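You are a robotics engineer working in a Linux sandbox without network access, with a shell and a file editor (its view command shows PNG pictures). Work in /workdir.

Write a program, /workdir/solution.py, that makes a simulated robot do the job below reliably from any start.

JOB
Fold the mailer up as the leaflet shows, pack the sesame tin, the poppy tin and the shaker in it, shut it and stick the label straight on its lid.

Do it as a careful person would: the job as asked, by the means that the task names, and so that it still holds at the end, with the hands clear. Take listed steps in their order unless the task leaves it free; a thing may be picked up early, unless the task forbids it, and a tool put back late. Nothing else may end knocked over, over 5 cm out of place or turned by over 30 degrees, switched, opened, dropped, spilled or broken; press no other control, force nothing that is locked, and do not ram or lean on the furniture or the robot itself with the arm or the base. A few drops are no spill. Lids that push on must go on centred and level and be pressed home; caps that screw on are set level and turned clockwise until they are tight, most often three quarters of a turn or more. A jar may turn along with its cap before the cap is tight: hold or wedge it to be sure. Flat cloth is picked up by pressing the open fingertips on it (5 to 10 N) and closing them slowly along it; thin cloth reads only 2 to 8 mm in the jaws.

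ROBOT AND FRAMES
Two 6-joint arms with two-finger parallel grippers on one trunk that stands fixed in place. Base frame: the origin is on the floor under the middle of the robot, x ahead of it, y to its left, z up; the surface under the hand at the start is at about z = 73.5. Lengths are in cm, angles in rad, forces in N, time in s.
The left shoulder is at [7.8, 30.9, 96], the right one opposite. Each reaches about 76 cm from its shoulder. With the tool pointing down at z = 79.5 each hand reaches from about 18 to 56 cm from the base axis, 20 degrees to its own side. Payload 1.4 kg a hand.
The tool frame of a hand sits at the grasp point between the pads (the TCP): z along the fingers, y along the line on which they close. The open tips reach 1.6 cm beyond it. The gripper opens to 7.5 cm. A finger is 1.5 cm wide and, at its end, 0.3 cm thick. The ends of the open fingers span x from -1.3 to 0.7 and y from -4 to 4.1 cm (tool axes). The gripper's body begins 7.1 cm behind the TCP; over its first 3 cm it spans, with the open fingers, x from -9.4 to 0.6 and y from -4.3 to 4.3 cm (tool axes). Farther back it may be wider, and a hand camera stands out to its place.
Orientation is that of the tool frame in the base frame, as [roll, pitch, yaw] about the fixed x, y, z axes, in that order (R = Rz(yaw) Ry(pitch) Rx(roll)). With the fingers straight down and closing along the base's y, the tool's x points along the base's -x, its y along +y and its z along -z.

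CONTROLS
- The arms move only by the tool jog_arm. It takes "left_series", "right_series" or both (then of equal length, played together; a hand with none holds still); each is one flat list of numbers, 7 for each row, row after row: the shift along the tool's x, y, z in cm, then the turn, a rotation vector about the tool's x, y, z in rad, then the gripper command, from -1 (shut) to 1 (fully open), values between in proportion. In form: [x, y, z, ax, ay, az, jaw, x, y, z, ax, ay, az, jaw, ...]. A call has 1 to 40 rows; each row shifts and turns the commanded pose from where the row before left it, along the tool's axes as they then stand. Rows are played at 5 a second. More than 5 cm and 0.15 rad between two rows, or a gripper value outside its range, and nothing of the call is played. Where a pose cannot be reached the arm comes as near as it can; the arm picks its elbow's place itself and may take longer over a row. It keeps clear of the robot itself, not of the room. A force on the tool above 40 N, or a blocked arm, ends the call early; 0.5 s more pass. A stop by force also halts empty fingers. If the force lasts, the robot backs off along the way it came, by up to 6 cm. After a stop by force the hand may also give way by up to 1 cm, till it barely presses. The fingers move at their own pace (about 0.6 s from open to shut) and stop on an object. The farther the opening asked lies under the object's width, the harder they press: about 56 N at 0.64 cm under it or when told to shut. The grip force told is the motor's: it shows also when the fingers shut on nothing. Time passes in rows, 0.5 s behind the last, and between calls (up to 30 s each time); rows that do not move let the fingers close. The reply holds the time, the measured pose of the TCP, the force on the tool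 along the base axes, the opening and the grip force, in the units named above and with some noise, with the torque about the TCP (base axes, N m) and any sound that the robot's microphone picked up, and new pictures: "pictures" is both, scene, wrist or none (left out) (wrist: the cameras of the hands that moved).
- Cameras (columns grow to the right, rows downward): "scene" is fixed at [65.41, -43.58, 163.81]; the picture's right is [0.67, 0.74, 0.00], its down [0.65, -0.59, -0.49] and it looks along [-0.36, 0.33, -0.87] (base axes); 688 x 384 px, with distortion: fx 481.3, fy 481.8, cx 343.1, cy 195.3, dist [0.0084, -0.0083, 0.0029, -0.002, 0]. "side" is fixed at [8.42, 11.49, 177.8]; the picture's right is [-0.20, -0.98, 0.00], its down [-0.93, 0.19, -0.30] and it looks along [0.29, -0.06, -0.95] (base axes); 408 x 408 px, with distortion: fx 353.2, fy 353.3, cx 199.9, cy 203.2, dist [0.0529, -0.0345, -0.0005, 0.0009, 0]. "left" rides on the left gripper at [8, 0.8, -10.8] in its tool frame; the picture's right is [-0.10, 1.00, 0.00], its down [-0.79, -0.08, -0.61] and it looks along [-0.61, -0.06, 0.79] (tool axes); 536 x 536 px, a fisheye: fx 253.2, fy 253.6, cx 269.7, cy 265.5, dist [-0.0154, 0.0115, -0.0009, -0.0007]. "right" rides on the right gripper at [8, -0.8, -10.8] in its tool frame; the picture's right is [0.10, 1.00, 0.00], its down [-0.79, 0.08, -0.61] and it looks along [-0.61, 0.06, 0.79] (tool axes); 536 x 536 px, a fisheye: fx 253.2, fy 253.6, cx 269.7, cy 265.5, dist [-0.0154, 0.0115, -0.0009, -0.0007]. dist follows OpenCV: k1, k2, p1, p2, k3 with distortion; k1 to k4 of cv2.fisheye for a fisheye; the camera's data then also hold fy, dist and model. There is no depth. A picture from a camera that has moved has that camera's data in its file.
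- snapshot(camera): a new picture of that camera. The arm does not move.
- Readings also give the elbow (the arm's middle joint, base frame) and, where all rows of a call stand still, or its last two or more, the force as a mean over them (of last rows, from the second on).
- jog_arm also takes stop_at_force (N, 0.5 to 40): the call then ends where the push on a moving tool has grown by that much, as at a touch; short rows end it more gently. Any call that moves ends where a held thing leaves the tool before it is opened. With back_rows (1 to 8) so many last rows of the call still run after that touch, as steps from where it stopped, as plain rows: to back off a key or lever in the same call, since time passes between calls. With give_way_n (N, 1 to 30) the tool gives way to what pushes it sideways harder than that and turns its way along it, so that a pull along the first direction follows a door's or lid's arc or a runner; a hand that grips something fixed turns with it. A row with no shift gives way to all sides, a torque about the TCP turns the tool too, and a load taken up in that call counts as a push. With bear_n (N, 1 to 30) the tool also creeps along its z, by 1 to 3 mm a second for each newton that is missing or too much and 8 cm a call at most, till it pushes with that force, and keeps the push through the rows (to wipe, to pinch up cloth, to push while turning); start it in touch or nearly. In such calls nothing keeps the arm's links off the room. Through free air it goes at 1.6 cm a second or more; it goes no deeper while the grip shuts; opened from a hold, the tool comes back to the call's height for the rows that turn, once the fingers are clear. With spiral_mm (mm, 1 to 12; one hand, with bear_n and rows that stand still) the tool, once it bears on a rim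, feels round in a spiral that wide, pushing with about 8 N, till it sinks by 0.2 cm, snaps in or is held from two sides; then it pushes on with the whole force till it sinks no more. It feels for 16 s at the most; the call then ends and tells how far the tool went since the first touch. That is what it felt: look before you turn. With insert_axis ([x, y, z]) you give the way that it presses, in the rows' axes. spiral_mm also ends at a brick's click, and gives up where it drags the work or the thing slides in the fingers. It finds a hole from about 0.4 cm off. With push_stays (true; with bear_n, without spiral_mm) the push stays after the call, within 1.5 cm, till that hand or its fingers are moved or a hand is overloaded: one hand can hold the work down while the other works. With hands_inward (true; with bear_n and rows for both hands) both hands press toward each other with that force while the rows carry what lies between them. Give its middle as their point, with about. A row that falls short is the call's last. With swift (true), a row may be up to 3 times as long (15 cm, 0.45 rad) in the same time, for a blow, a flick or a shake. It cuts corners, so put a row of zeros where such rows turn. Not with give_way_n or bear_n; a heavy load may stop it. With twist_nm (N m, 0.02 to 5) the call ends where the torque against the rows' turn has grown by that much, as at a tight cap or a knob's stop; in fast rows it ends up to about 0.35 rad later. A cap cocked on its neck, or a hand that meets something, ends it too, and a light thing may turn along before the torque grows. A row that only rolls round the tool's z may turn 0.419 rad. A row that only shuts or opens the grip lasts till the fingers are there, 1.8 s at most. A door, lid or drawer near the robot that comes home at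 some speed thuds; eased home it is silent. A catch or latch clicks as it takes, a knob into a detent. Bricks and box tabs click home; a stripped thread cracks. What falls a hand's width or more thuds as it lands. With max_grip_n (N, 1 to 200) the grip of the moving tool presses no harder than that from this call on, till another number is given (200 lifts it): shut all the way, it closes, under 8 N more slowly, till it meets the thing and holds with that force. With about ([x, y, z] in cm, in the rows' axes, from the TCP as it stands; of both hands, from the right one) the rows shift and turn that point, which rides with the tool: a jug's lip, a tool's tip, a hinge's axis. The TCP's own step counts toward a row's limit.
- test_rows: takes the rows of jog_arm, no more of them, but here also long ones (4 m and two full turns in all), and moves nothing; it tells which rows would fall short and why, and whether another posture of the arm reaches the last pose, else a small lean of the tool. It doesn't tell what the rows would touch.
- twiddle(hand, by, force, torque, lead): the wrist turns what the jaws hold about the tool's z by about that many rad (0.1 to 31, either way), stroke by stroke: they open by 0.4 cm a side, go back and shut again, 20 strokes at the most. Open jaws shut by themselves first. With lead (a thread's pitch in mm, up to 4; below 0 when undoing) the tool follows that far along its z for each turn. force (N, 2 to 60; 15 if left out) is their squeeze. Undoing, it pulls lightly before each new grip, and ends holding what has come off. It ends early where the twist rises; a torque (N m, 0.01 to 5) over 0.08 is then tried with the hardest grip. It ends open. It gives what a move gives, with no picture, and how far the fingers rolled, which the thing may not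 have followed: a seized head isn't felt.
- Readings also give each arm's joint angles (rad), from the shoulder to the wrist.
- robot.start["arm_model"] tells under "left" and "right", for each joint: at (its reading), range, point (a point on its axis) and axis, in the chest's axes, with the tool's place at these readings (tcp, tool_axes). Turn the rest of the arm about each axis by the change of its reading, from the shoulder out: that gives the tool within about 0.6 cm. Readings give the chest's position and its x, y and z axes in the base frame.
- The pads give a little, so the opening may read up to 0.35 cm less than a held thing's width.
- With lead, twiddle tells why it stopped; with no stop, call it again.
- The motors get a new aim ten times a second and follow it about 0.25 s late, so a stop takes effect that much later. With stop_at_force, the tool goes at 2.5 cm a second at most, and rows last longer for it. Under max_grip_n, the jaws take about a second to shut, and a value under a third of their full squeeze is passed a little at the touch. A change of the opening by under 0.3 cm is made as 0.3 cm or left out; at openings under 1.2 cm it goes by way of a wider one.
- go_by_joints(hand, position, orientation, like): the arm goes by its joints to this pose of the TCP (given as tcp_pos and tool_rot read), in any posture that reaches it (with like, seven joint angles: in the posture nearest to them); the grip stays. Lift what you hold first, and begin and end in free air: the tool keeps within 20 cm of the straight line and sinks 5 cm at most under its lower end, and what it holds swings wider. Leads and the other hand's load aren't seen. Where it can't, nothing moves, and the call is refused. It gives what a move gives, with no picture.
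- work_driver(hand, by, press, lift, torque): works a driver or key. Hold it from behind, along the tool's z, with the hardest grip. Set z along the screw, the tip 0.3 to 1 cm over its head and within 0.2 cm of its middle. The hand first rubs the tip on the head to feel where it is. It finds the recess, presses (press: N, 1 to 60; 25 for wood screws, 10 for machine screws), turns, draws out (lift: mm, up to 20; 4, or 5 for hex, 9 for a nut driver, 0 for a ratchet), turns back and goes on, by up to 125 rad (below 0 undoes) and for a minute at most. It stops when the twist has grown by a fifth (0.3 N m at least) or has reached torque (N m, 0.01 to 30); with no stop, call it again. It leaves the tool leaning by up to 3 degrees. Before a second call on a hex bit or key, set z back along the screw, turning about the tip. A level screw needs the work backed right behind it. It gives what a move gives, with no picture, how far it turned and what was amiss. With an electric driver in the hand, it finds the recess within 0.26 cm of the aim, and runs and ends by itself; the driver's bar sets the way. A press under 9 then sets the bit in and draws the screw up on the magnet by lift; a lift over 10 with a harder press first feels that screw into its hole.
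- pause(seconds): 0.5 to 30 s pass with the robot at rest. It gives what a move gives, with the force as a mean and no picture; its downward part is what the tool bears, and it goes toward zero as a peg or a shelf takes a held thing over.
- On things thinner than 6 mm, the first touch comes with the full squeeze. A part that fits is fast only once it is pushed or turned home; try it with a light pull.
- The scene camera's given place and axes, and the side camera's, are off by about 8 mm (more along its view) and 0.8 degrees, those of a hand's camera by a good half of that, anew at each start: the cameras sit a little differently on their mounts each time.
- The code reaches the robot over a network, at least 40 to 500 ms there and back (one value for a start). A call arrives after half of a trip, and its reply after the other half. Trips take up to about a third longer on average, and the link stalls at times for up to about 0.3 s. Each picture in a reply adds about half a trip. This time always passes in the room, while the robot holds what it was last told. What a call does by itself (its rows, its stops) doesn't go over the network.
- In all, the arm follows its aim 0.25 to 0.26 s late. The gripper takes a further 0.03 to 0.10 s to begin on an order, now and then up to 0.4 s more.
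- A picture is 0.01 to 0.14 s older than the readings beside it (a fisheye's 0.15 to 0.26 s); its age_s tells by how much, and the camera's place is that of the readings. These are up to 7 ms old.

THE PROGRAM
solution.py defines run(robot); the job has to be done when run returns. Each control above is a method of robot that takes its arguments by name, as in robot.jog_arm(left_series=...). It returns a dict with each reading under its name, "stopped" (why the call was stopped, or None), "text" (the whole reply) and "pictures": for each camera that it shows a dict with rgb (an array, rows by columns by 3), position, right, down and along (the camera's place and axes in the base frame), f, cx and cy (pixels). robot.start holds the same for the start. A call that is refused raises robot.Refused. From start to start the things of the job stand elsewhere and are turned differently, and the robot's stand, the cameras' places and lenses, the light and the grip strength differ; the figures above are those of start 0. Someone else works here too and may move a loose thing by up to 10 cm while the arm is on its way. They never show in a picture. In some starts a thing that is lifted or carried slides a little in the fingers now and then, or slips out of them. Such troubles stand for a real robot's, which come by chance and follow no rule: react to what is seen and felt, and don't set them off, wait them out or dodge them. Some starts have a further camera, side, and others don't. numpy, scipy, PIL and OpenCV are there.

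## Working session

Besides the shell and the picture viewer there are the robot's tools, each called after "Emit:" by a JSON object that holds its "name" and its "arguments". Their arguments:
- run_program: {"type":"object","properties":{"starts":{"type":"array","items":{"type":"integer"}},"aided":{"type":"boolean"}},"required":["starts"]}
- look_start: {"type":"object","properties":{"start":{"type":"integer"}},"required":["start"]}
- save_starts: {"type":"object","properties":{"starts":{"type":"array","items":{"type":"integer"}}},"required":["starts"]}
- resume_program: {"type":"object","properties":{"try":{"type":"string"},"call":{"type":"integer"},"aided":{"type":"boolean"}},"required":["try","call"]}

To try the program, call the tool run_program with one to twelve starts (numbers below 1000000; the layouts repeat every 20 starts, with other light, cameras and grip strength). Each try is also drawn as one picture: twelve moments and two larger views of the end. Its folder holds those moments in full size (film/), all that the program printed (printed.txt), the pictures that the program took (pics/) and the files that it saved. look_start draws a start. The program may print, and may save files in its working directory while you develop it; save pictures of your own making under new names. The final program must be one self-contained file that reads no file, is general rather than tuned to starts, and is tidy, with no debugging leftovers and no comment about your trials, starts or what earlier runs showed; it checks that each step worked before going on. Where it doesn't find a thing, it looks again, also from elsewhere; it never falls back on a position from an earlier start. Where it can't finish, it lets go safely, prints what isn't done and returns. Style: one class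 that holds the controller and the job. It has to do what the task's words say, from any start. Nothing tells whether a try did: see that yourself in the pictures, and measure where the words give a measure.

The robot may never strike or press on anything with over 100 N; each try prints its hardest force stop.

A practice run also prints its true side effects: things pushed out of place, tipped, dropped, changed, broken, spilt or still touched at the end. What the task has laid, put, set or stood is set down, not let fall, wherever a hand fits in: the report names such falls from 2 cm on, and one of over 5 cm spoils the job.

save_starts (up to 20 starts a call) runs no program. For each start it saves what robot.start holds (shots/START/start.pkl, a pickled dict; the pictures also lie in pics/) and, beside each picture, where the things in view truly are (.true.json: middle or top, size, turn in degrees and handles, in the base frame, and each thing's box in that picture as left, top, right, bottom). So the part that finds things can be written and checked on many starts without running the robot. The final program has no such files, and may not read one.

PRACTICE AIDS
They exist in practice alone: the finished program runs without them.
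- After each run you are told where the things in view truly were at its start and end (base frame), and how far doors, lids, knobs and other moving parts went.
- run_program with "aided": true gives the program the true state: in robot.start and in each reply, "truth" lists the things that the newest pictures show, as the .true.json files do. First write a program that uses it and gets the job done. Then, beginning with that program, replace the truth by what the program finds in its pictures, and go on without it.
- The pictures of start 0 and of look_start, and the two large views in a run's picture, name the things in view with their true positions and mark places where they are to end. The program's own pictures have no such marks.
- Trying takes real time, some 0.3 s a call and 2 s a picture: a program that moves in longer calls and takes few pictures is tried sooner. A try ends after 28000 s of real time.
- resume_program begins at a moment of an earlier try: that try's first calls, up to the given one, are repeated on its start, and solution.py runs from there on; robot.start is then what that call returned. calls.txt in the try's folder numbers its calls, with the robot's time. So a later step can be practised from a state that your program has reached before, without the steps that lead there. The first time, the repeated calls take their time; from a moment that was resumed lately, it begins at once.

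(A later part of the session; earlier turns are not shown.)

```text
truly, at the start (base frame, cm): mailer middle [28.7, -6.7, 73.6], turned -89.0 degrees; sesame tin middle [53.0, 17.8, 74.7], turned 170.0 degrees; mailer inside top [29.1, -6.7, 73.8], turned -89.0 degrees; poppy tin middle [34.6, 28.9, 74.7], turned 106.0 degrees; shaker middle [47.1, 31.3, 75.2], turned 161.0 degrees; label middle [49.4, -38.8, 81.0], turned -71.0 degrees; mailer right outer wall middle [29.0, -20.5, 73.6], turned to 0.0 degrees (shut 90.0, open 0.0); mailer right back ear middle [37.4, -19.5, 73.6], turned to 0.0 degrees (shut 90.0, open 0.0); mailer back wall middle [37.3, -6.6, 73.6], turned to -0.0 degrees (shut 90.0, open 0.0); mailer right wall top middle [29.1, -23.7, 73.6], turned to 0.0 degrees (shut 90.0, open 0.0); mailer right front ear middle [20.6, -19.9, 73.6], turned to -0.0 degrees (shut 90.0, open 0.0); mailer right inner wall middle [29.1, -26.9, 73.6], turned to 0.0 degrees (shut 90.0, open 0.0); mailer front wall middle [20.2, -6.9, 73.6], turned to -0.0 degrees (shut 90.0, open 0.0); mailer left inner wall middle [28.3, 13.4, 73.6], turned to 0.0 degrees (shut 90.0, open 0.0); mailer right lid wing middle [46.0, -18.2, 73.6], turned to 0.0 degrees (shut 90.0, open 0.0); mailer left wall top middle [28.4, 10.3, 73.6], turned to 0.0 degrees (shut 90.0, open 0.0)
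truly, at the end (base frame, cm): mailer middle [44.0, 5.4, 73.6], turned -63.0 degrees; sesame tin middle [47.6, 1.2, 75.0], turned 122.0 degrees; mailer inside top [44.3, 5.6, 73.8], turned -63.0 degrees; poppy tin middle [44.8, 6.5, 75.0], turned 44.0 degrees; shaker middle [41.7, 11.4, 75.5], turned 92.0 degrees; label middle [45.5, 3.8, 79.4], turned -64.0 degrees; mailer left wall top middle [39.2, 14.8, 79.5], turned to 83.1 degrees (shut 90.0, open 0.0); mailer left back ear middle [42.0, 16.2, 76.4], turned to 89.5 degrees (shut 90.0, open 0.0); mailer right wall top middle [48.7, -4.0, 79.5], turned to 82.1 degrees (shut 90.0, open 0.0); mailer right front ear middle [45.8, -5.4, 76.4], turned to 89.6 degrees (shut 90.0, open 0.0); mailer left outer wall middle [39.1, 15.1, 76.6], turned to 89.6 degrees (shut 90.0, open 0.0); mailer left inner wall middle [39.4, 14.5, 76.7], turned to 96.1 degrees (shut 90.0, open 0.0); mailer left lid wing middle [39.8, 13.7, 77.1], turned to 101.3 degrees (shut 90.0, open 0.0); mailer right outer wall middle [48.8, -4.3, 76.6], turned to 89.6 degrees (shut 90.0, open 0.0); mailer left front ear middle [36.4, 13.4, 76.4], turned to 89.8 degrees (shut 90.0, open 0.0); mailer right inner wall middle [48.5, -3.6, 76.7], turned to 97.1 degrees (shut 90.0, open 0.0)
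truly, parts that move: mailer right outer wall turns from 90 (shut) to 0 (open) degrees: 0 at the start, 0 to 90.1 on the way, 89.6 at the end; mailer right back ear turns from 90 (shut) to 0 (open) degrees: 0 at the start, 0 to 92 on the way, 89.5 at the end; mailer back wall turns from 90 (shut) to 0 (open) degrees: -0 at the start, -0 to 91.3 on the way, 91.1 at the end; mailer right wall top turns from 90 (shut) to 0 (open) degrees: 0 at the start, 0 to 92.2 on the way, 82.1 at the end; mailer right front ear turns from 90 (shut) to 0 (open) degrees: -0 at the start, -59.2 to 172.1 on the way, 89.6 at the end; mailer right inner wall turns from 90 (shut) to 0 (open) degrees: 0 at the start, 0 to 110.7 on the way, 97.1 at the end; mailer front wall turns from 90 (shut) to 0 (open) degrees: -0 at the start, -0 to 158.1 on the way, 89.4 at the end; mailer left inner wall turns from 90 (shut) to 0 (open) degrees: 0 at the start, 0 to 110.4 on the way, 96.1 at the end
While trying to crease the lid: the tuck flap didn't give

start 125: the program ran to its end; ended at 773 s after 154 calls; force stops 0; side effects: none; picture: runs/073_start125/film.png
truly, at the start (base frame, cm): mailer middle [32.3, -1.8, 73.6], turned -77.0 degrees; sesame tin middle [45.0, 27.4, 74.7], turned -148.0 degrees; mailer inside top [32.7, -1.7, 73.8], turned -77.0 degrees; poppy tin middle [63.5, 28.3, 74.7], turned 36.0 degrees; shaker middle [34.2, 27.5, 75.2], turned 104.0 degrees; label middle [45.4, -32.3, 81.0], turned -105.0 degrees; mailer left inner wall middle [27.8, 17.8, 73.6], turned to 0.0 degrees (shut 90.0, open 0.0); mailer left back ear middle [37.6, 12.7, 73.6], turned to 0.0 degrees (shut 90.0, open 0.0); mailer left wall top middle [28.5, 14.7, 73.6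], turned to 0.0 degrees (shut 90.0, open 0.0); mailer left outer wall middle [29.2, 11.6, 73.6], turned to 0.0 degrees (shut 90.0, open 0.0); mailer left lid wing middle [46.3, 13.5, 73.6], turned to 0.0 degrees (shut 90.0, open 0.0); mailer right outer wall middle [35.4, -15.2, 73.6], turned to 0.0 degrees (shut 90.0, open 0.0); mailer right front ear middle [27.0, -16.4, 73.6], turned to -0.0 degrees (shut 90.0, open 0.0); mailer right wall top middle [36.1, -18.4, 73.6], turned to 0.0 degrees (shut 90.0, open 0.0); mailer front wall middle [24.0, -3.7, 73.6], turned to 0.0 degrees (shut 90.0, open 0.0); mailer left front ear middle [21.2, 8.9, 73.6], turned to -0.0 degrees (shut 90.0, open 0.0)
truly, at the end (base frame, cm): mailer middle [44.0, 5.4, 73.6], turned -64.0 degrees; sesame tin middle [48.0, 0.5, 75.0], turned 151.0 degrees; mailer inside top [44.4, 5.6, 73.8], turned -64.0 degrees; poppy tin middle [45.1, 5.8, 75.0], turned -28.0 degrees; shaker middle [41.9, 11.4, 75.5], turned 47.0 degrees; label middle [44.8, 3.6, 79.4], turned -64.0 degrees; mailer left wall top middle [39.4, 14.9, 79.5], turned to 83.0 degrees (shut 90.0, open 0.0); mailer left back ear middle [42.2, 16.2, 76.4], turned to 89.5 degrees (shut 90.0, open 0.0); mailer left outer wall middle [39.3, 15.1, 76.6], turned to 89.6 degrees (shut 90.0, open 0.0); mailer right front ear middle [45.8, -5.4, 76.4], turned to 89.9 degrees (shut 90.0, open 0.0); mailer right wall top middle [48.6, -4.1, 79.5], turned to 82.8 degrees (shut 90.0, open 0.0); mailer left inner wall middle [39.6, 14.5, 76.7], turned to 96.2 degrees (shut 90.0, open 0.0); mailer left lid wing middle [40.0, 13.8, 77.1], turned to 101.3 degrees (shut 90.0, open 0.0); mailer left front ear middle [36.5, 13.4, 76.4], turned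 to 89.5 degrees (shut 90.0, open 0.0); mailer right outer wall middle [48.8, -4.4, 76.6], turned to 89.6 degrees (shut 90.0, open 0.0); mailer right inner wall middle [48.5, -3.7, 76.7], turned to 96.4 degrees (shut 90.0, open 0.0)
truly, parts that move: mailer left inner wall turns from 90 (shut) to 0 (open) degrees: 0 at the start, 0 to 109.8 on the way, 96.2 at the end; mailer left back ear turns from 90 (shut) to 0 (open) degrees: 0 at the start, 0 to 92.7 on the way, 89.5 at the end; mailer left wall top turns from 90 (shut) to 0 (open) degrees: 0 at the start, 0 to 84.9 on the way, 83 at the end; mailer left outer wall turns from 90 (shut) to 0 (open) degrees: 0 at the start, -1.1 to 90.3 on the way, 89.6 at the end; mailer left lid wing turns from 90 (shut) to 0 (open) degrees: 0 at the start, 0 to 172 on the way, 101.3 at the end; mailer right outer wall turns from 90 (shut) to 0 (open) degrees: 0 at the start, 0 to 90 on the way, 89.6 at the end; mailer right front ear turns from 90 (shut) to 0 (open) degrees: -0 at the start, -54.3 to 172.1 on the way, 89.9 at the end; mailer right wall top turns from 90 (shut) to 0 (open) degrees: 0 at the start, 0 to 93.6 on the way, 82.8 at the end

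start 131: the program ran to its end; ended at 1105 s after 218 calls; force stops 0; side effects: none; picture: runs/073_start131/film.png
truly, at the start (base frame, cm): mailer middle [24.5, 4.5, 73.6], turned -80.0 degrees; sesame tin middle [56.9, 20.1, 74.7], turned 72.0 degrees; mailer inside top [24.9, 4.5, 73.8], turned -80.0 degrees; poppy tin middle [43.6, 28.6, 74.7], turned 134.0 degrees; shaker middle [30.6, 40.0, 75.2], turned -170.0 degrees; label middle [38.5, -21.4, 81.0], turned -128.0 degrees; mailer right outer wall middle [26.8, -9.1, 73.6], turned to 0.0 degrees (shut 90.0, open 0.0); mailer left inner wall middle [21.1, 24.3, 73.6], turned to 0.0 degrees (shut 90.0, open 0.0); mailer right back ear middle [34.9, -6.9, 73.6], turned to 0.0 degrees (shut 90.0, open 0.0); mailer back wall middle [32.9, 5.9, 73.6], turned to -0.0 degrees (shut 90.0, open 0.0); mailer left back ear middle [30.6, 18.7, 73.6], turned to 0.0 degrees (shut 90.0, open 0.0); mailer left wall top middle [21.7, 21.2, 73.6], turned to 0.0 degrees (shut 90.0, open 0.0); mailer right wall top middle [27.3, -12.3, 73.6], turned to 0.0 degrees (shut 90.0, open 0.0); mailer left outer wall middle [22.2, 18.0, 73.6], turned to 0.0 degrees (shut 90.0, open 0.0); mailer right front ear middle [18.3, -9.7, 73.6], turned to -0.0 degrees (shut 90.0, open 0.0); mailer front wall middle [16.1, 3.0, 73.6], turned to -0.0 degrees (shut 90.0, open 0.0)
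truly, at the end (base frame, cm): mailer middle [44.2, 5.4, 73.6], turned -61.0 degrees; sesame tin middle [48.1, 0.5, 75.0], turned 21.0 degrees; mailer inside top [44.6, 5.6, 73.8], turned -61.0 degrees; poppy tin middle [45.2, 6.0, 75.0], turned 73.0 degrees; shaker middle [41.7, 10.9, 75.5], turned 110.0 degrees; label middle [45.3, 2.9, 79.4], turned -61.0 degrees; mailer left wall top middle [39.2, 14.7, 79.5], turned to 82.4 degrees (shut 90.0, open 0.0); label feeder middle [41.5, -23.7, 77.2], turned -128.0 degrees; mailer left back ear middle [41.9, 16.1, 76.4], turned to 89.5 degrees (shut 90.0, open 0.0); mailer left outer wall middle [39.0, 15.0, 76.6], turned to 89.6 degrees (shut 90.0, open 0.0); mailer left inner wall middle [39.4, 14.3, 76.7], turned to 96.8 degrees (shut 90.0, open 0.0); mailer right front ear middle [46.5, -5.3, 76.4], turned to 89.8 degrees (shut 90.0, open 0.0); mailer right wall top middle [49.3, -3.8, 79.5], turned to 84.3 degrees (shut 90.0, open 0.0); mailer left lid wing middle [39.9, 13.5, 77.1], turned to 103.2 degrees (shut 90.0, open 0.0); mailer right outer wall middle [49.4, -4.1, 76.6], turned to 89.6 degrees (shut 90.0, open 0.0); mailer right inner wall middle [49.1, -3.5, 76.7], turned to 94.9 degrees (shut 90.0, open 0.0)
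truly, parts that move: mailer right outer wall turns from 90 (shut) to 0 (open) degrees: 0 at the start, 0 to 90.4 on the way, 89.6 at the end; mailer left inner wall turns from 90 (shut) to 0 (open) degrees: 0 at the start, 0 to 110.1 on the way, 96.8 at the end; mailer right back ear turns from 90 (shut) to 0 (open) degrees: 0 at the start, 0 to 93 on the way, 89.5 at the end; mailer back wall turns from 90 (shut) to 0 (open) degrees: -0 at the start, -0 to 92.3 on the way, 91 at the end; mailer left back ear turns from 90 (shut) to 0 (open) degrees: 0 at the start, 0 to 91.4 on the way, 89.5 at the end; mailer left wall top turns from 90 (shut) to 0 (open) degrees: 0 at the start, 0 to 84.8 on the way, 82.4 at the end; mailer right wall top turns from 90 (shut) to 0 (open) degrees: 0 at the start, 0 to 85.7 on the way, 84.3 at the end; mailer left outer wall turns from 90 (shut) to 0 (open) degrees: 0 at the start, -0.2 to 90.4 on the way, 89.6 at the end
While trying to crease the lid: the tuck flap didn't give
While trying to crease the lid: the tuck flap didn't give
While trying to crease the lid: the tuck flap didn't give

start 133: the program ran to its end; ended at 832 s after 160 calls; force stops 0; side effects: none; picture: runs/073_start133/film.png
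truly, at the start (base frame, cm): mailer middle [30.4, 0.2, 73.6], turned -112.0 degrees; sesame tin middle [33.9, 27.6, 74.7], turned -176.0 degrees; mailer inside top [30.8, 0.1, 73.8], turned -112.0 degrees; poppy tin middle [48.3, 28.4, 74.7], turned 33.0 degrees; shaker middle [49.1, 38.8, 75.2], turned -1.0 degrees; label middle [31.3, -30.9, 81.0], turned -106.0 degrees; mailer left inner wall middle [38.1, 18.9, 73.6], turned to 0.0 degrees (shut 90.0, open 0.0); mailer left wall top middle [36.9, 16.0, 73.6], turned to 0.0 degrees (shut 90.0, open 0.0); mailer front wall middle [22.5, 3.5, 73.6], turned to 0.0 degrees (shut 90.0, open 0.0); mailer right outer wall middle [25.2, -12.5, 73.6], turned to 0.0 degrees (shut 90.0, open 0.0); mailer right front ear middle [17.7, -8.6, 73.6], turned to -0.0 degrees (shut 90.0, open 0.0); mailer back wall middle [38.3, -3.0, 73.6], turned to -0.0 degrees (shut 90.0, open 0.0); mailer left outer wall middle [35.6, 13.0, 73.6], turned to 0.0 degrees (shut 90.0, open 0.0); mailer left front ear middle [27.6, 15.4, 73.6], turned to -0.0 degrees (shut 90.0, open 0.0); mailer right wall top middle [24.0, -15.5, 73.6], turned to 0.0 degrees (shut 90.0, open 0.0); mailer right back ear middle [33.3, -15.0, 73.6], turned to 0.0 degrees (shut 90.0, open 0.0)
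truly, at the end (base frame, cm): mailer middle [44.2, 5.3, 73.6], turned -63.0 degrees; sesame tin middle [47.9, 0.9, 75.0], turned 147.0 degrees; poppy tin middle [45.0, 6.6, 75.0], turned -27.0 degrees; shaker middle [41.8, 11.1, 75.5], turned -71.0 degrees; label middle [44.9, 3.3, 79.4], turned -62.0 degrees; mailer left wall top middle [39.3, 14.7, 79.5], turned to 82.8 degrees (shut 90.0, open 0.0); mailer left back ear middle [42.1, 16.1, 76.4], turned to 89.5 degrees (shut 90.0, open 0.0); mailer left outer wall middle [39.2, 15.0, 76.6], turned to 89.6 degrees (shut 90.0, open 0.0); mailer right front ear middle [46.2, -5.5, 76.4], turned to 89.6 degrees (shut 90.0, open 0.0); mailer right wall top middle [49.0, -4.0, 79.5], turned to 80.9 degrees (shut 90.0, open 0.0); mailer left inner wall middle [39.5, 14.3, 76.7], turned to 96.4 degrees (shut 90.0, open 0.0); mailer left lid wing middle [40.0, 13.5, 77.1], turned to 103.2 degrees (shut 90.0, open 0.0); mailer left front ear middle [36.5, 13.2, 76.4], turned to 89.6 degrees (shut 90.0, open 0.0); mailer right outer wall middle [49.2, -4.3, 76.6], turned to 89.6 degrees (shut 90.0, open 0.0); mailer right inner wall middle [48.8, -3.7, 76.7], turned to 98.3 degrees (shut 90.0, open 0.0); mailer right lid wing middle [48.5, -2.9, 77.1], turned to 100.7 degrees (shut 90.0, open 0.0)
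truly, parts that move: mailer left inner wall turns from 90 (shut) to 0 (open) degrees: 0 at the start, 0 to 109.9 on the way, 96.4 at the end; mailer left wall top turns from 90 (shut) to 0 (open) degrees: 0 at the start, 0 to 87.6 on the way, 82.8 at the end; mailer front wall turns from 90 (shut) to 0 (open) degrees: 0 at the start, 0 to 153.2 on the way, 89.3 at the end; mailer right outer wall turns from 90 (shut) to 0 (open) degrees: 0 at the start, 0 to 90.1 on the way, 89.6 at the end; mailer right front ear turns from 90 (shut) to 0 (open) degrees: -0 at the start, -43.6 to 172.1 on the way, 89.6 at the end; mailer back wall turns from 90 (shut) to 0 (open) degrees: -0 at the start, -0 to 92.4 on the way, 91.1 at the end; mailer left outer wall turns from 90 (shut) to 0 (open) degrees: 0 at the start, -1.4 to 90.3 on the way, 89.6 at the end; mailer left front ear turns from 90 (shut) to 0 (open) degrees: -0 at the start, -43.6 to 172.1 on the way, 89.6 at the end

start 135: the program ran to its end; ended at 822 s after 166 calls; force stops 0; side effects: gift label is still touched; picture: runs/073_start135/film.png
truly, at the start (base frame, cm): mailer middle [35.4, 6.1, 73.6], turned -102.0 degrees; sesame tin middle [48.6, 30.6, 74.7], turned 19.0 degrees; mailer inside top [35.8, 6.1, 73.8], turned -102.0 degrees; poppy tin middle [61.1, 30.6, 74.7], turned 165.0 degrees; shaker middle [65.7, 39.2, 75.2], turned -172.0 degrees; label middle [59.0, -25.9, 81.0], turned -83.0 degrees; mailer right front ear middle [24.4, -4.7, 73.6], turned to -0.0 degrees (shut 90.0, open 0.0); mailer front wall middle [27.0, 8.0, 73.6], turned to 0.0 degrees (shut 90.0, open 0.0); mailer right outer wall middle [32.4, -7.3, 73.6], turned to 0.0 degrees (shut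 90.0, open 0.0); mailer right wall top middle [31.7, -10.4, 73.6], turned to 0.0 degrees (shut 90.0, open 0.0); mailer right inner wall middle [31.0, -13.5, 73.6], turned to 0.0 degrees (shut 90.0, open 0.0); mailer right back ear middle [40.8, -8.3, 73.6], turned to 0.0 degrees (shut 90.0, open 0.0); mailer back wall middle [43.7, 4.3, 73.6], turned to -0.0 degrees (shut 90.0, open 0.0); mailer left front ear middle [29.9, 20.6, 73.6], turned to -0.0 degrees (shut 90.0, open 0.0); mailer left inner wall middle [39.7, 25.8, 73.6], turned to 0.0 degrees (shut 90.0, open 0.0); mailer left wall top middle [39.0, 22.7, 73.6], turned to 0.0 degrees (shut 90.0, open 0.0)
truly, at the end (base frame, cm): mailer middle [44.2, 5.5, 73.6], turned -63.0 degrees; sesame tin middle [47.8, 0.8, 75.0], turned -44.0 degrees; mailer inside top [44.6, 5.7, 73.8], turned -63.0 degrees; poppy tin middle [45.0, 6.5, 75.0], turned 99.0 degrees; shaker middle [41.9, 11.2, 75.5], turned 116.0 degrees; label middle [40.3, -17.8, 83.5], turned -1.0 degrees; mailer left wall top middle [39.5, 14.9, 79.5], turned to 83.7 degrees (shut 90.0, open 0.0); mailer left back ear middle [42.3, 16.3, 76.4], turned to 89.5 degrees (shut 90.0, open 0.0); mailer left outer wall middle [39.3, 15.2, 76.6], turned to 89.6 degrees (shut 90.0, open 0.0); mailer right front ear middle [46.1, -5.3, 76.4], turned to 89.6 degrees (shut 90.0, open 0.0); mailer right wall top middle [49.0, -3.9, 79.5], turned to 83.0 degrees (shut 90.0, open 0.0); mailer left inner wall middle [39.7, 14.6, 76.7], turned to 95.6 degrees (shut 90.0, open 0.0); mailer left lid wing middle [40.1, 13.8, 77.2], turned to 103.2 degrees (shut 90.0, open 0.0); mailer left front ear middle [36.6, 13.5, 76.4], turned to 89.6 degrees (shut 90.0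, open 0.0); mailer right outer wall middle [49.1, -4.2, 76.6], turned to 89.6 degrees (shut 90.0, open 0.0); mailer right inner wall middle [48.8, -3.5, 76.7], turned to 96.3 degrees (shut 90.0, open 0.0)
truly, parts that move: mailer right front ear turns from 90 (shut) to 0 (open) degrees: -0 at the start, -46.8 to 172.1 on the way, 89.6 at the end; mailer front wall turns from 90 (shut) to 0 (open) degrees: 0 at the start, 0 to 154.1 on the way, 89.6 at the end; mailer right outer wall turns from 90 (shut) to 0 (open) degrees: 0 at the start, 0 to 90.2 on the way, 89.6 at the end; mailer right wall top turns from 90 (shut) to 0 (open) degrees: 0 at the start, 0 to 90.9 on the way, 83 at the end; mailer right inner wall turns from 90 (shut) to 0 (open) degrees: 0 at the start, 0 to 104.1 on the way, 96.3 at the end; mailer right back ear turns from 90 (shut) to 0 (open) degrees: 0 at the start, 0 to 91.2 on the way, 89.5 at the end; mailer back wall turns from 90 (shut) to 0 (open) degrees: -0 at the start, -0 to 91.3 on the way, 91 at the end; mailer left front ear turns from 90 (shut) to 0 (open) degrees: -0 at the start, -46.8 to 172.1 on the way, 89.6 at the end
While trying to stick the label on: the label stayed on its feeder
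While trying to stick the label on: a move was refused: row 20 steps farther than a row can; nothing moved
While trying to stick the label on: a move was refused: row 20 steps farther than a row can; nothing moved
While trying to stick the label on: a move was refused: row 20 steps farther than a row can; nothing moved
While trying to stick the label on: a move was refused: row 20 steps farther than a row can; nothing moved

start 136: the program ran to its end; ended at 764 s after 159 calls; force stops 0; side effects: none; picture: runs/073_start136/film.png
truly, at the start (base frame, cm): mailer middle [28.3, -1.7, 73.6], turned -89.0 degrees; sesame tin middle [66.3, 25.1, 74.7], turned -146.0 degrees; mailer inside top [28.7, -1.7, 73.8], turned -89.0 degrees; poppy tin middle [54.9, 18.0, 74.7], turned -46.0 degrees; shaker middle [45.6, 27.9, 75.2], turned 151.0 degrees; label middle [48.2, -29.9, 81.0], turned -102.0 degrees; mailer front wall middle [19.8, -1.9, 73.6], turned to -0.0 degrees (shut 90.0, open 0.0); mailer right outer wall middle [28.6, -15.4, 73.6], turned to 0.0 degrees (shut 90.0, open 0.0); mailer right front ear middle [20.2, -14.9, 73.6], turned to -0.0 degrees (shut 90.0, open 0.0); mailer back wall middle [36.8, -1.5, 73.6], turned to -0.0 degrees (shut 90.0, open 0.0); mailer right wall top middle [28.7, -18.7, 73.6], turned to 0.0 degrees (shut 90.0, open 0.0); mailer right back ear middle [37.0, -14.5, 73.6], turned to 0.0 degrees (shut 90.0, open 0.0); mailer right inner wall middle [28.8, -21.9, 73.6], turned to 0.0 degrees (shut 90.0, open 0.0); mailer left outer wall middle [28.0, 12.0, 73.6], turned to 0.0 degrees (shut 90.0, open 0.0); mailer left front ear middle [19.6, 11.1, 73.6], turned to -0.0 degrees (shut 90.0, open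 0.0); mailer lid middle [45.2, -1.3, 73.6], turned to -0.0 degrees (shut 90.0, open 0.0)
truly, at the end (base frame, cm): mailer middle [44.4, 5.2, 73.6], turned -63.0 degrees; sesame tin middle [48.3, 0.5, 75.0], turned 158.0 degrees; mailer inside top [44.8, 5.4, 73.8], turned -63.0 degrees; poppy tin middle [45.4, 5.9, 75.0], turned -95.0 degrees; shaker middle [42.5, 10.3, 75.5], turned 90.0 degrees; label middle [45.3, 3.3, 79.4], turned -62.0 degrees; mailer left wall top middle [39.6, 14.5, 79.5], turned to 82.7 degrees (shut 90.0, open 0.0); mailer left back ear middle [42.4, 15.9, 76.4], turned to 89.5 degrees (shut 90.0, open 0.0); mailer right front ear middle [46.4, -5.6, 76.4], turned to 89.7 degrees (shut 90.0, open 0.0); mailer right wall top middle [49.3, -4.2, 79.5], turned to 80.9 degrees (shut 90.0, open 0.0); mailer left outer wall middle [39.5, 14.8, 76.6], turned to 89.6 degrees (shut 90.0, open 0.0); mailer left inner wall middle [39.8, 14.2, 76.7], turned to 96.5 degrees (shut 90.0, open 0.0); mailer left lid wing middle [40.3, 13.4, 77.1], turned to 103.2 degrees (shut 90.0, open 0.0); mailer right outer wall middle [49.4, -4.5, 76.6], turned to 89.6 degrees (shut 90.0, open 0.0); mailer right inner wall middle [49.1, -3.8, 76.7], turned to 98.3 degrees (shut 90.0, open 0.0); mailer left front ear middle [36.8, 13.0, 76.4], turned to 89.6 degrees (shut 90.0, open 0.0)
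truly, parts that move: mailer front wall turns from 90 (shut) to 0 (open) degrees: -0 at the start, -0 to 150.8 on the way, 89.3 at the end; mailer right outer wall turns from 90 (shut) to 0 (open) degrees: 0 at the start, 0 to 90.3 on the way, 89.6 at the end; mailer right front ear turns from 90 (shut) to 0 (open) degrees: -0 at the start, -35.3 to 172.1 on the way, 89.7 at the end; mailer back wall turns from 90 (shut) to 0 (open) degrees: -0 at the start, -0 to 91.3 on the way, 91 at the end; mailer right wall top turns from 90 (shut) to 0 (open) degrees: 0 at the start, 0 to 98.5 on the way, 80.9 at the end; mailer right back ear turns from 90 (shut) to 0 (open) degrees: 0 at the start, 0 to 93.1 on the way, 89.5 at the end; mailer right inner wall turns from 90 (shut) to 0 (open) degrees: 0 at the start, 0 to 111.8 on the way, 98.3 at the end; mailer left outer wall turns from 90 (shut) to 0 (open) degrees: 0 at the start, -0.7 to 90.4 on the way, 89.6 at the end

start 137: the program ran to its end; ended at 797 s after 153 calls; force stops 0; side effects: none; picture: runs/073_start137/film.png
truly, at the start (base frame, cm): mailer middle [35.2, 12.8, 73.6], turned -79.0 degrees; sesame tin middle [66.7, 27.2, 74.7], turned -76.0 degrees; mailer inside top [35.6, 12.8, 73.8], turned -79.0 degrees; poppy tin middle [70.3, 38.1, 74.7], turned 177.0 degrees; shaker middle [47.2, 46.8, 75.2], turned 51.0 degrees; label middle [56.1, -16.1, 81.0], turned -64.0 degrees; mailer right front ear middle [29.5, -1.6, 73.6], turned to -0.0 degrees (shut 90.0, open 0.0); mailer left outer wall middle [32.5, 26.2, 73.6], turned to 0.0 degrees (shut 90.0, open 0.0); mailer left wall top middle [31.8, 29.4, 73.6], turned to 0.0 degrees (shut 90.0, open 0.0); mailer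 left front ear middle [24.4, 23.8, 73.6], turned to -0.0 degrees (shut 90.0, open 0.0); mailer left inner wall middle [31.2, 32.5, 73.6], turned to 0.0 degrees (shut 90.0, open 0.0); mailer right outer wall middle [37.9, -0.7, 73.6], turned to 0.0 degrees (shut 90.0, open 0.0); mailer left back ear middle [40.9, 27.2, 73.6], turned to 0.0 degrees (shut 90.0, open 0.0); mailer right wall top middle [38.6, -3.9, 73.6], turned to 0.0 degrees (shut 90.0, open 0.0); mailer right inner wall middle [39.2, -7.0, 73.6], turned to 0.0 degrees (shut 90.0, open 0.0); mailer front wall middle [26.8, 11.1, 73.6], turned to 0.0 degrees (shut 90.0, open 0.0)
truly, at the end (base frame, cm): mailer middle [44.0, 5.4, 73.6], turned -64.0 degrees; sesame tin middle [48.0, 1.0, 75.0], turned -138.0 degrees; poppy tin middle [45.0, 6.6, 75.0], turned 108.0 degrees; label middle [45.1, 3.6, 79.4], turned -64.0 degrees; mailer left wall top middle [39.4, 14.9, 79.5], turned to 82.4 degrees (shut 90.0, open 0.0); mailer left back ear middle [42.1, 16.2, 76.4], turned to 89.5 degrees (shut 90.0, open 0.0); mailer left outer wall middle [39.2, 15.2, 76.6], turned to 89.6 degrees (shut 90.0, open 0.0); mailer left inner wall middle [39.5, 14.5, 76.7], turned to 96.8 degrees (shut 90.0, open 0.0); mailer right front ear middle [45.8, -5.4, 76.4], turned to 89.7 degrees (shut 90.0, open 0.0); mailer left lid wing middle [40.0, 13.7, 77.1], turned to 103.1 degrees (shut 90.0, open 0.0); mailer right wall top middle [48.7, -4.0, 79.5], turned to 82.6 degrees (shut 90.0, open 0.0); mailer left front ear middle [36.5, 13.4, 76.4], turned to 89.6 degrees (shut 90.0, open 0.0); mailer right outer wall middle [48.8, -4.3, 76.6], turned to 89.6 degrees (shut 90.0, open 0.0); mailer right inner wall middle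 [48.5, -3.6, 76.7], turned to 96.7 degrees (shut 90.0, open 0.0); mailer right lid wing middle [48.2, -2.9, 77.1], turned to 100.6 degrees (shut 90.0, open 0.0); mailer right back ear middle [51.5, -2.6, 76.4], turned to 89.5 degrees (shut 90.0, open 0.0)
truly, parts that move: mailer right front ear turns from 90 (shut) to 0 (open) degrees: -0 at the start, -49.8 to 172.1 on the way, 89.7 at the end; mailer left outer wall turns from 90 (shut) to 0 (open) degrees: 0 at the start, -1.4 to 90.4 on the way, 89.6 at the end; mailer left wall top turns from 90 (shut) to 0 (open) degrees: 0 at the start, 0 to 84.7 on the way, 82.4 at the end; mailer left front ear turns from 90 (shut) to 0 (open) degrees: -0 at the start, -49.8 to 172 on the way, 89.6 at the end; mailer left inner wall turns from 90 (shut) to 0 (open) degrees: 0 at the start, 0 to 110.6 on the way, 96.8 at the end; mailer right outer wall turns from 90 (shut) to 0 (open) degrees: 0 at the start, 0 to 90 on the way, 89.6 at the end; mailer left back ear turns from 90 (shut) to 0 (open) degrees: 0 at the start, 0 to 91.2 on the way, 89.5 at the end; mailer right wall top turns from 90 (shut) to 0 (open) degrees: 0 at the start, 0 to 92 on the way, 82.6 at the end

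start 138: the program ran to its end; ended at 854 s after 157 calls; force stops 0; side effects: none; picture: runs/073_start138/film.png
truly, at the start (base frame, cm): mailer middle [31.3, -11.2, 73.6], turned -85.0 degrees; sesame tin middle [52.9, 13.6, 74.7], turned 140.0 degrees; mailer inside top [31.7, -11.2, 73.8], turned -85.0 degrees; poppy tin middle [29.2, 16.6, 74.7], turned -83.0 degrees; shaker middle [42.8, 26.6, 75.2], turned -108.0 degrees; label middle [41.1, -33.5, 81.0], turned -127.0 degrees; mailer left inner wall middle [29.6, 8.9, 73.6], turned to 0.0 degrees (shut 90.0, open 0.0); mailer left wall top middle [29.9, 5.7, 73.6], turned to 0.0 degrees (shut 90.0, open 0.0); mailer left back ear middle [38.6, 2.4, 73.6], turned to 0.0 degrees (shut 90.0, open 0.0); mailer left outer wall middle [30.1, 2.5, 73.6], turned to 0.0 degrees (shut 90.0, open 0.0); mailer left lid wing middle [47.3, 2.0, 73.6], turned to 0.0 degrees (shut 90.0, open 0.0); mailer front wall middle [22.8, -12.0, 73.6], turned to 0.0 degrees (shut 90.0, open 0.0); mailer back wall middle [39.8, -10.5, 73.6], turned to -0.0 degrees (shut 90.0, open 0.0); mailer right outer wall middle [32.4, -24.9, 73.6], turned to 0.0 degrees (shut 90.0, open 0.0); mailer right front ear middle [24.0, -24.9, 73.6], turned to -0.0 degrees (shut 90.0, open 0.0); mailer right back ear middle [40.8, -23.5, 73.6], turned to 0.0 degrees (shut 90.0, open 0.0)
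truly, at the end (base frame, cm): mailer middle [44.4, 5.3, 73.6], turned -63.0 degrees; sesame tin middle [48.1, 1.2, 75.0], turned 96.0 degrees; mailer inside top [44.7, 5.5, 73.8], turned -63.0 degrees; poppy tin middle [45.4, 6.4, 75.0], turned -137.0 degrees; shaker middle [41.9, 11.2, 75.5], turned -163.0 degrees; label middle [45.0, 3.0, 79.4], turned -63.0 degrees; mailer left wall top middle [39.6, 14.7, 79.5], turned to 81.9 degrees (shut 90.0, open 0.0); mailer left back ear middle [42.4, 16.1, 76.4], turned to 89.5 degrees (shut 90.0, open 0.0); mailer left outer wall middle [39.4, 15.0, 76.6], turned to 89.6 degrees (shut 90.0, open 0.0); mailer right front ear middle [46.3, -5.5, 76.4], turned to 89.5 degrees (shut 90.0, open 0.0); mailer right wall top middle [49.1, -4.1, 79.5], turned to 83.5 degrees (shut 90.0, open 0.0); mailer left inner wall middle [39.8, 14.3, 76.7], turned to 97.3 degrees (shut 90.0, open 0.0); mailer left lid wing middle [40.2, 13.6, 77.1], turned to 101.7 degrees (shut 90.0, open 0.0); mailer left front ear middle [36.7, 13.2, 76.4], turned to 89.7 degrees (shut 90.0, open 0.0); mailer right outer wall middle [49.3, -4.4, 76.6], turned to 89.6 degrees (shut 90.0, open 0.0); mailer right inner wall middle [49.0, -3.7, 76.7], turned to 95.7 degrees (shut 90.0, open 0.0)
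truly, parts that move: mailer left inner wall turns from 90 (shut) to 0 (open) degrees: 0 at the start, 0 to 111.1 on the way, 97.3 at the end; mailer left wall top turns from 90 (shut) to 0 (open) degrees: 0 at the start, 0 to 85.4 on the way, 81.9 at the end; mailer left back ear turns from 90 (shut) to 0 (open) degrees: 0 at the start, 0 to 93.2 on the way, 89.5 at the end; mailer left outer wall turns from 90 (shut) to 0 (open) degrees: 0 at the start, 0 to 90.4 on the way, 89.6 at the end; mailer left lid wing turns from 90 (shut) to 0 (open) degrees: 0 at the start, 0 to 172 on the way, 101.7 at the end; mailer front wall turns from 90 (shut) to 0 (open) degrees: 0 at the start, 0 to 156 on the way, 89.3 at the end; mailer back wall turns from 90 (shut) to 0 (open) degrees: -0 at the start, -0 to 92.4 on the way, 91.1 at the end; mailer right outer wall turns from 90 (shut) to 0 (open) degrees: 0 at the start, 0 to 90 on the way, 89.6 at the end

start 139: the program ran to its end; ended at 828 s after 162 calls; force stops 0; side effects: none; picture: runs/073_start139/film.png
truly, at the start (base frame, cm): mailer middle [37.5, 8.9, 73.6], turned -76.0 degrees; sesame tin middle [49.0, 44.3, 74.7], turned 37.0 degrees; mailer inside top [37.9, 9.0, 73.8], turned -76.0 degrees; poppy tin middle [44.7, 33.3, 74.7], turned 7.0 degrees; shaker middle [63.5, 32.9, 75.2], turned 37.0 degrees; label middle [52.0, -17.6, 81.0], turned -80.0 degrees; mailer right front ear middle [32.5, -5.7, 73.6], turned to -0.0 degrees (shut 90.0, open 0.0); mailer front wall middle [29.2, 6.8, 73.6], turned to 0.0 degrees (shut 90.0, open 0.0); mailer left inner wall middle [32.6, 28.5, 73.6], turned to 0.0 degrees (shut 90.0, open 0.0); mailer left wall top middle [33.4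, 25.4, 73.6], turned to 0.0 degrees (shut 90.0, open 0.0); mailer right outer wall middle [40.9, -4.4, 73.6], turned to 0.0 degrees (shut 90.0, open 0.0); mailer right wall top middle [41.7, -7.6, 73.6], turned to 0.0 degrees (shut 90.0, open 0.0); mailer left back ear middle [42.5, 23.6, 73.6], turned to 0.0 degrees (shut 90.0, open 0.0); mailer left outer wall middle [34.1, 22.2, 73.6], turned to 0.0 degrees (shut 90.0, open 0.0); mailer right inner wall middle [42.4, -10.6, 73.6], turned to 0.0 degrees (shut 90.0, open 0.0); mailer left lid wing middle [51.1, 24.5, 73.6], turned to 0.0 degrees (shut 90.0, open 0.0)
truly, at the end (base frame, cm): mailer middle [44.5, 6.9, 73.6], turned -63.0 degrees; sesame tin middle [48.2, 2.5, 75.0], turned -46.0 degrees; mailer inside top [44.9, 7.1, 73.8], turned -63.0 degrees; poppy tin middle [45.4, 7.8, 75.0], turned -60.0 degrees; shaker middle [42.2, 12.6, 75.5], turned -28.0 degrees; label middle [45.2, 5.1, 79.4], turned -64.0 degrees; mailer left wall top middle [39.8, 16.3, 79.5], turned to 82.8 degrees (shut 90.0, open 0.0); mailer left back ear middle [42.6, 17.7, 76.4], turned to 89.5 degrees (shut 90.0, open 0.0); mailer right front ear middle [46.4, -3.9, 76.4], turned to 89.7 degrees (shut 90.0, open 0.0); mailer left outer wall middle [39.6, 16.6, 76.6], turned to 89.6 degrees (shut 90.0, open 0.0); mailer right wall top middle [49.2, -2.5, 79.5], turned to 83.0 degrees (shut 90.0, open 0.0); mailer left inner wall middle [40.0, 16.0, 76.7], turned to 96.4 degrees (shut 90.0, open 0.0); mailer left lid wing middle [40.4, 15.2, 77.1], turned to 103.1 degrees (shut 90.0, open 0.0); mailer left front ear middle [37.0, 14.9, 76.4], turned to 89.8 degrees (shut 90.0, open 0.0); mailer right outer wall middle [49.4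, -2.8, 76.6], turned to 89.6 degrees (shut 90.0, open 0.0); mailer right inner wall middle [49.0, -2.1, 76.7], turned to 96.2 degrees (shut 90.0, open 0.0)
truly, parts that move: mailer right front ear turns from 90 (shut) to 0 (open) degrees: -0 at the start, -39.7 to 172.1 on the way, 89.7 at the end; mailer front wall turns from 90 (shut) to 0 (open) degrees: 0 at the start, 0 to 152.1 on the way, 89.3 at the end; mailer left inner wall turns from 90 (shut) to 0 (open) degrees: 0 at the start, 0 to 110.2 on the way, 96.4 at the end; mailer left wall top turns from 90 (shut) to 0 (open) degrees: 0 at the start, 0 to 83.2 on the way, 82.8 at the end; mailer right outer wall turns from 90 (shut) to 0 (open) degrees: 0 at the start, -0.1 to 89.9 on the way, 89.6 at the end; mailer right wall top turns from 90 (shut) to 0 (open) degrees: 0 at the start, 0 to 87 on the way, 83 at the end; mailer left back ear turns from 90 (shut) to 0 (open) degrees: 0 at the start, 0 to 93 on the way, 89.5 at the end; mailer left outer wall turns from 90 (shut) to 0 (open) degrees: 0 at the start, -0.2 to 90.3 on the way, 89.6 at the end
```

```bash
cd /workdir/dev; f(){ sed 's/ [ps][a-z]*=([^)]*)//g' | cut -c1-200; }; ./sh.py 073:135 15-15 | f | head -20; ./sh.py 073:121 4-4 | f | grep -E 'gauge|FAIL|raise_w'; ./sh.py 073:131,123,120,125 13-13 | f | grep -E '####|crease_flap|FAIL' | head -70
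```

```text
#### 073_start135
== 15 stick the label on call 147 t 715 1604 | P[44 6 30] | P[44 6 30] | P[44 6 30] | P[44 6 30] | P[44 6 30] | P[44 6 30] | P[44 6 30]
148 act re[.5 -.3 .3]w6.2 M=(44.2,5.5,27,0)
149 act re[.4 -.1 .5] | S596 1.0 [.3 .1 0] | P[44.5 5.6 27]
150 search | SEE label [59.3 -25.9 7.1] (59.0, -25.9, 81.0, 7.0, 0)
151 take_label re[.2 -.2 .5]w0.0 label=(61,-25.7,84.9,7,49)
152 take_label TF=88 label=(60.8,-25.6,87.8,7,50) | SEE label [46.2 -53.8 85.4] (60.8, -25.6, 87.8, 7.0, 50)
FAIL stick the label on the label stayed on its feeder
153 let_go label=(52.9,-28.5,90,41,131)
154 act label=(39.8,-18.1,83.8,89,93) | S566 1.0 [.2 .1 .1] | SEE label None None (39.8, -18.1, 83.8, 89.0, 93) | P[44.4 5.6 27.1] | P[44.4 5.6 27.1] | P[44.4 5.6 27.1] | P[44.4 5.6 27.1] | P[44.4 5.6
FAIL stick the label on a move was refused: row 20 steps farther than a row can; nothing moved
155 let_go label=(38.7,-18.2,87.3,89,90)
156 act label=(40.3,-18,83.6,88,91) | S575 1.0 [.2 .1 .1] | SEE label None None (40.3, -18.0, 83.6, 88.0, 91) | P[44.4 5.6 27.1] | P[44.4 5.6 27.1] | P[44.4 5.6 27.1] | P[44.4 5.6 27.1] | P[44.4 5.6 2
FAIL stick the label on a move was refused: row 20 steps farther than a row can; nothing moved
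157 let_go label=(38.6,-17.9,87.3,89,90)
158 act label=(40.2,-17.8,83.5,89,90) | S585 1.0 [.2 .1 .1] | SEE label None None (40.2, -17.8, 83.5, 89.0, 90) | P[44.4 5.6 27.1] | P[44.4 5.6 27.1] | P[44.4 5.6 27.1] | P[44.4 5.6 27.1] | P[44.4 5.6
FAIL stick the label on a move was refused: row 20 steps farther than a row can; nothing moved
159 let_go label=(38.6,-17.9,87.1,89,90)
160 act label=(40.5,-17.8,83.6,88,91) | S595 1.0 [.2 0 .1] | SEE label None None (40.5, -17.8, 83.6, 88.0, 91) | P[44.4 5.5 27.1] | P[44.4 5.5 27.1] | P[44.4 5.5 27.1] | P[44.4 5.5 27.1] | P[44.4 5.5 
FAIL stick the label on a move was refused: row 20 steps farther than a row can; nothing moved
45 raise_walls lw0.2 M=(30.7,7.8,3,0)
46 gauge le[.6 .2 .9]w0.2 BW=32 M=(30.2,7.6,3,0) | S303 .71 [.3 -.1 .2] BW=32~0/32
FAIL raise the walls the back ear slipped
51 raise_walls lw0.2 M=(30.2,7.6,3,8)
52 gauge le[.4 .2 .9]w0.2 BW=29 M=(30.2,7.5,3,0) | S304 .71 [.2 0 .1] BW=30~0/29
FAIL raise the walls the back ear slipped
58 raise_walls lw0.2 M=(30.3,7.6,4,9)
59 gauge le[.5 .2 1]w0.2 BW=29 M=(30.2,7.6,3,0) | S315 .73 [.3 -.1 .3] BW=29~0/29
FAIL raise the walls the back ear slipped
65 raise_walls lw0.2 M=(30.3,7.5,4,10)
66 gauge le[.6 .2 1.1]w0.2 BW=31 M=(30.2,7.5,4,0) | S313 .73 [.2 -.1 -.6] BW=31~0/31
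FAIL raise the walls the back ear slipped
72 raise_walls lw0.2 M=(30.2,7.5,4,9)
73 gauge le[.1 -.2 .6]w0.2 BW=81 M=(33.4,7.3,2,0) | S302 .75 [.2 -.1 -.1] BW=81~0/81
74 gauge lw0.2 BW=39 M=(31.8,7.4,4,39) | S388 .93 [-1.1 0 .1] tilt=39~0/?
#### 073_start131
142 crease_flap re[.3 .2 .9]w4.5 L=1 M=(41.7,6,2,0) TF=71
143 crease_flap TF=94
144 crease_flap re[.4 .1 .7]w4.6 TF=111
145 crease_flap re[.4 0 1]w4.6 TF=116
146 crease_flap re[.5 0 .9]w4.6 M=(41.7,6,2,1)
147 crease_flap re[.4 0 .8]w4.6 L=3
148 crease_flap re[.4 0 .8]w4.6
FAIL crease the lid the tuck flap didn't give
158 crease_flap re[-.1 0 -.8]w4.5 TF=103
159 crease_flap re[.3 -.2 1]w4.5 L=3 M=(42.9,4.9,3,2) TF=116
160 crease_flap re[.3 -.2 1]w4.5
161 crease_flap re[.3 -.2 .9]w4.6
162 crease_flap re[.3 -.2 .8]w4.6
163 crease_flap re[.3 -.2 .8]w4.6
FAIL crease the lid the tuck flap didn't give
173 crease_flap re[-.4 -.1 -.8]w4.5 L=4 TF=101
174 crease_flap re[.3 -.3 1]w4.6 L=2 TF=116
175 crease_flap re[.3 -.3 1]w4.6
176 crease_flap re[.4 -.3 1]w4.6 M=(43.9,4,5,1)
177 crease_flap re[.3 -.2 .9]w4.6 M=(43.9,4,5,0)
178 crease_flap re[.3 -.2 .9]w4.6
FAIL crease the lid the tuck flap didn't give
188 crease_flap re[-.2 -.1 -.8]w4.6 TF=103
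189 crease_flap re[.2 -.3 .9]w4.6 L=2 M=(45.3,3.2,7,2) TF=116
190 crease_flap re[.3 -.3 .9]w4.6
191 crease_flap re[.3 -.3 .8]w4.6 L=4 M=(45.3,3.2,7,3)
192 crease_flap re[.3 -.3 .8]w4.6 M=(45.3,3.2,8,3)
#### 073_start123
128 crease_flap re[.2 .3 1.2]w4.5 M=(41.9,6.7,1,1) TF=72
129 crease_flap M=(41.9,6.7,1,0) TF=98
130 crease_flap re[.3 .1 .6]w4.5 TF=116
131 crease_flap re[.3 0 1.1]w4.5 M=(42,6.7,1,2)
132 crease_flap re[.3 .1 1]w4.5 L=5
133 crease_flap re[.3 .1 1]w4.5 M=(42,6.7,1,3)
134 crease_flap re[.3 .1 .9]w4.6
FAIL crease the lid the tuck flap didn't give
144 crease_flap re[-.5 .1 -.9]w4.5 TF=107
145 crease_flap re[-.1 -.1 .8]w4.6 L=5 M=(42.8,1.3,2,4) TF=116
146 crease_flap re[0 -.1 .8]w4.6 M=(42.9,1.3,3,4)
147 crease_flap re[0 0 .7]w4.6
#### 073_start120
130 crease_flap re[.2 -.2 1]w4.6 M=(41.8,8.2,0,1) TF=70
131 crease_flap M=(41.8,8.2,0,0) TF=100
132 crease_flap re[.3 -.4 .7]w4.6 M=(41.8,8.2,0,1) TF=116
133 crease_flap re[.4 -.4 .9]w4.6
134 crease_flap !! stopped in row 3 (right hand): the arm was blocked; the commanded pose is now the measured one [.1, -.3, -1.2] re[.5 -.1 3.4]w4.5 L=2 M=(42.2,8.3,1,0) TF=84 shaker=(
FAIL crease the lid stopped in row 3 (right hand): the arm was blocked; the commanded pose is now the measured one
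144 crease_flap re[-1.1 -.4 -2.2]w4.5 TF=116
#### 073_start125
127 crease_flap re[-.1 0 .7]w4.6 M=(41.3,7.5,-1,0) TF=78
128 crease_flap TF=99
129 crease_flap re[.3 -.2 .7]w4.6 TF=116
130 crease_flap re[.3 -.2 .8]w4.6 M=(41.3,7.4,-1,1)
```

```bash
cd /workdir/dev; python3 vt.py 073:121 44s 46s 46r 46l 073:135 150r 152r; sed -n '/^def find_label/,/^def calibrate/p' src/c_finders.py; ./sh.py 073:121 0-0 | grep -E 'FOUND'; grep PLACE /workdir/runs/073_start121/log.txt | sed -n '5,8p'
```

```text
def find_label(view, area, height, step=.1):
    """The label lying level at a height, as (misfit in cm, x, y, heading), or None."""
    grid = plane(area, height, step)
    white = (view.light > 1) & (view.warmth > .14) & (abs(view.magenta) < .15)
    mask = (pick(white, project(view, grid)) > .5).astype("u1")
    # Closing fills in the print; opening takes off the feeder's bright bar.
    mask = cv2.morphologyEx(cv2.morphologyEx(mask, cv2.MORPH_CLOSE, disc(8)), cv2.MORPH_OPEN, disc(6))
    found = []
    for contour in cv2.findContours(mask, cv2.RETR_EXTERNAL, cv2.CHAIN_APPROX_NONE)[0]:
        if 38 < cv2.contourArea(contour) * step ** 2 < 75:
            rim = grid[contour[:, 0, 1], contour[:, 0, 0], :2]

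            def misfit(guess):
                local = (rim - guess[:2]) @ rz(guess[2])[:2, :2]
                return (abs(local) - LABEL).max(1) - .3 * np.tanh(guess[3])

            for heading in (-60, 0, 60):
                fit = least_squares(misfit, [*rim.mean(0), heading, 0], loss="cauchy", f_scale=.15)
                found.append((np.percentile(abs(fit.fun), 75), *fit.x[:2], (fit.x[2] + 90) % 180 - 90))
    return min(found) if found and min(found)[0] < .3 else None


def map_table(views):
    """A map of the work area that tells where bare table (or flat card) was seen."""
    grid = plane(WORK_AREA, 0, MAP_STEP)
    return sum(pick((abs(view.warmth - 1.4 * view.magenta) < .14) & (view.light > .5),
                    project(view, grid)) for view in views) > 1.5


def is_bare(table, points):
    """The map's values at a 2-D array of points."""
    return pick(table, (points[..., 1::-1] - WORK_AREA[2::-2]) / MAP_STEP)


def find_leaflet(table):
    """The frame at the middle of the leaflet's foot: where bare table ends over its width."""
    foot = np.linspace(-LEAFLET_HALF, LEAFLET_HALF, 43)[:, None] * Y
    beside = np.array([[u, v * (LEAFLET_HALF + 1), 0] for u in range(1, 8) for v in (-1, 1)])
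    frames = np.array([on_table(x, y, yaw) for x in np.arange(50, 80, .7)
                       for y in range(-30, 31, 2) for yaw in range(-14, 15, 2)])

    def share(points):
        return is_bare(table, apply(frames[:, None], points)).mean(1)

    return frames[np.argmax(share(foot - .7 * X) - share(foot + .7 * X) + .5 * share(beside))]


def calibrate(shots, shape):
FOUND [25.5 11 .3] [57.2 25.6] [54.4 40] [36 34] [41 -25.5 25.9] [61.2 -8] 4 True TRUE (25.5, 11.0, .0) (57.1, 25.4) (54.5, 40.0) (36.0, 33.9) (40.8, -25.2, 81.0, 26.0)
  PLACE [30.8  7.6  3.3] 0.2 [3.  1.6 2.2 1.8 3.3 1.8 9.  9.  9.  9. ]
  PLACE [30.2  7.6  3.3] 0.4 [3.1 1.6 2.7 1.2 3.3 2.  9.  9.  9.  9. ]
  PLACE [30.2  7.5  3.4] 0.4 [3.1 1.6 2.7 1.2 3.2 2.1 9.  9.  9.  9. ]
  PLACE [30.2  7.6  3.5] 0.4 [3.1 1.6 2.6 1.3 3.3 2.  9.  9.  9.  9. ]
```

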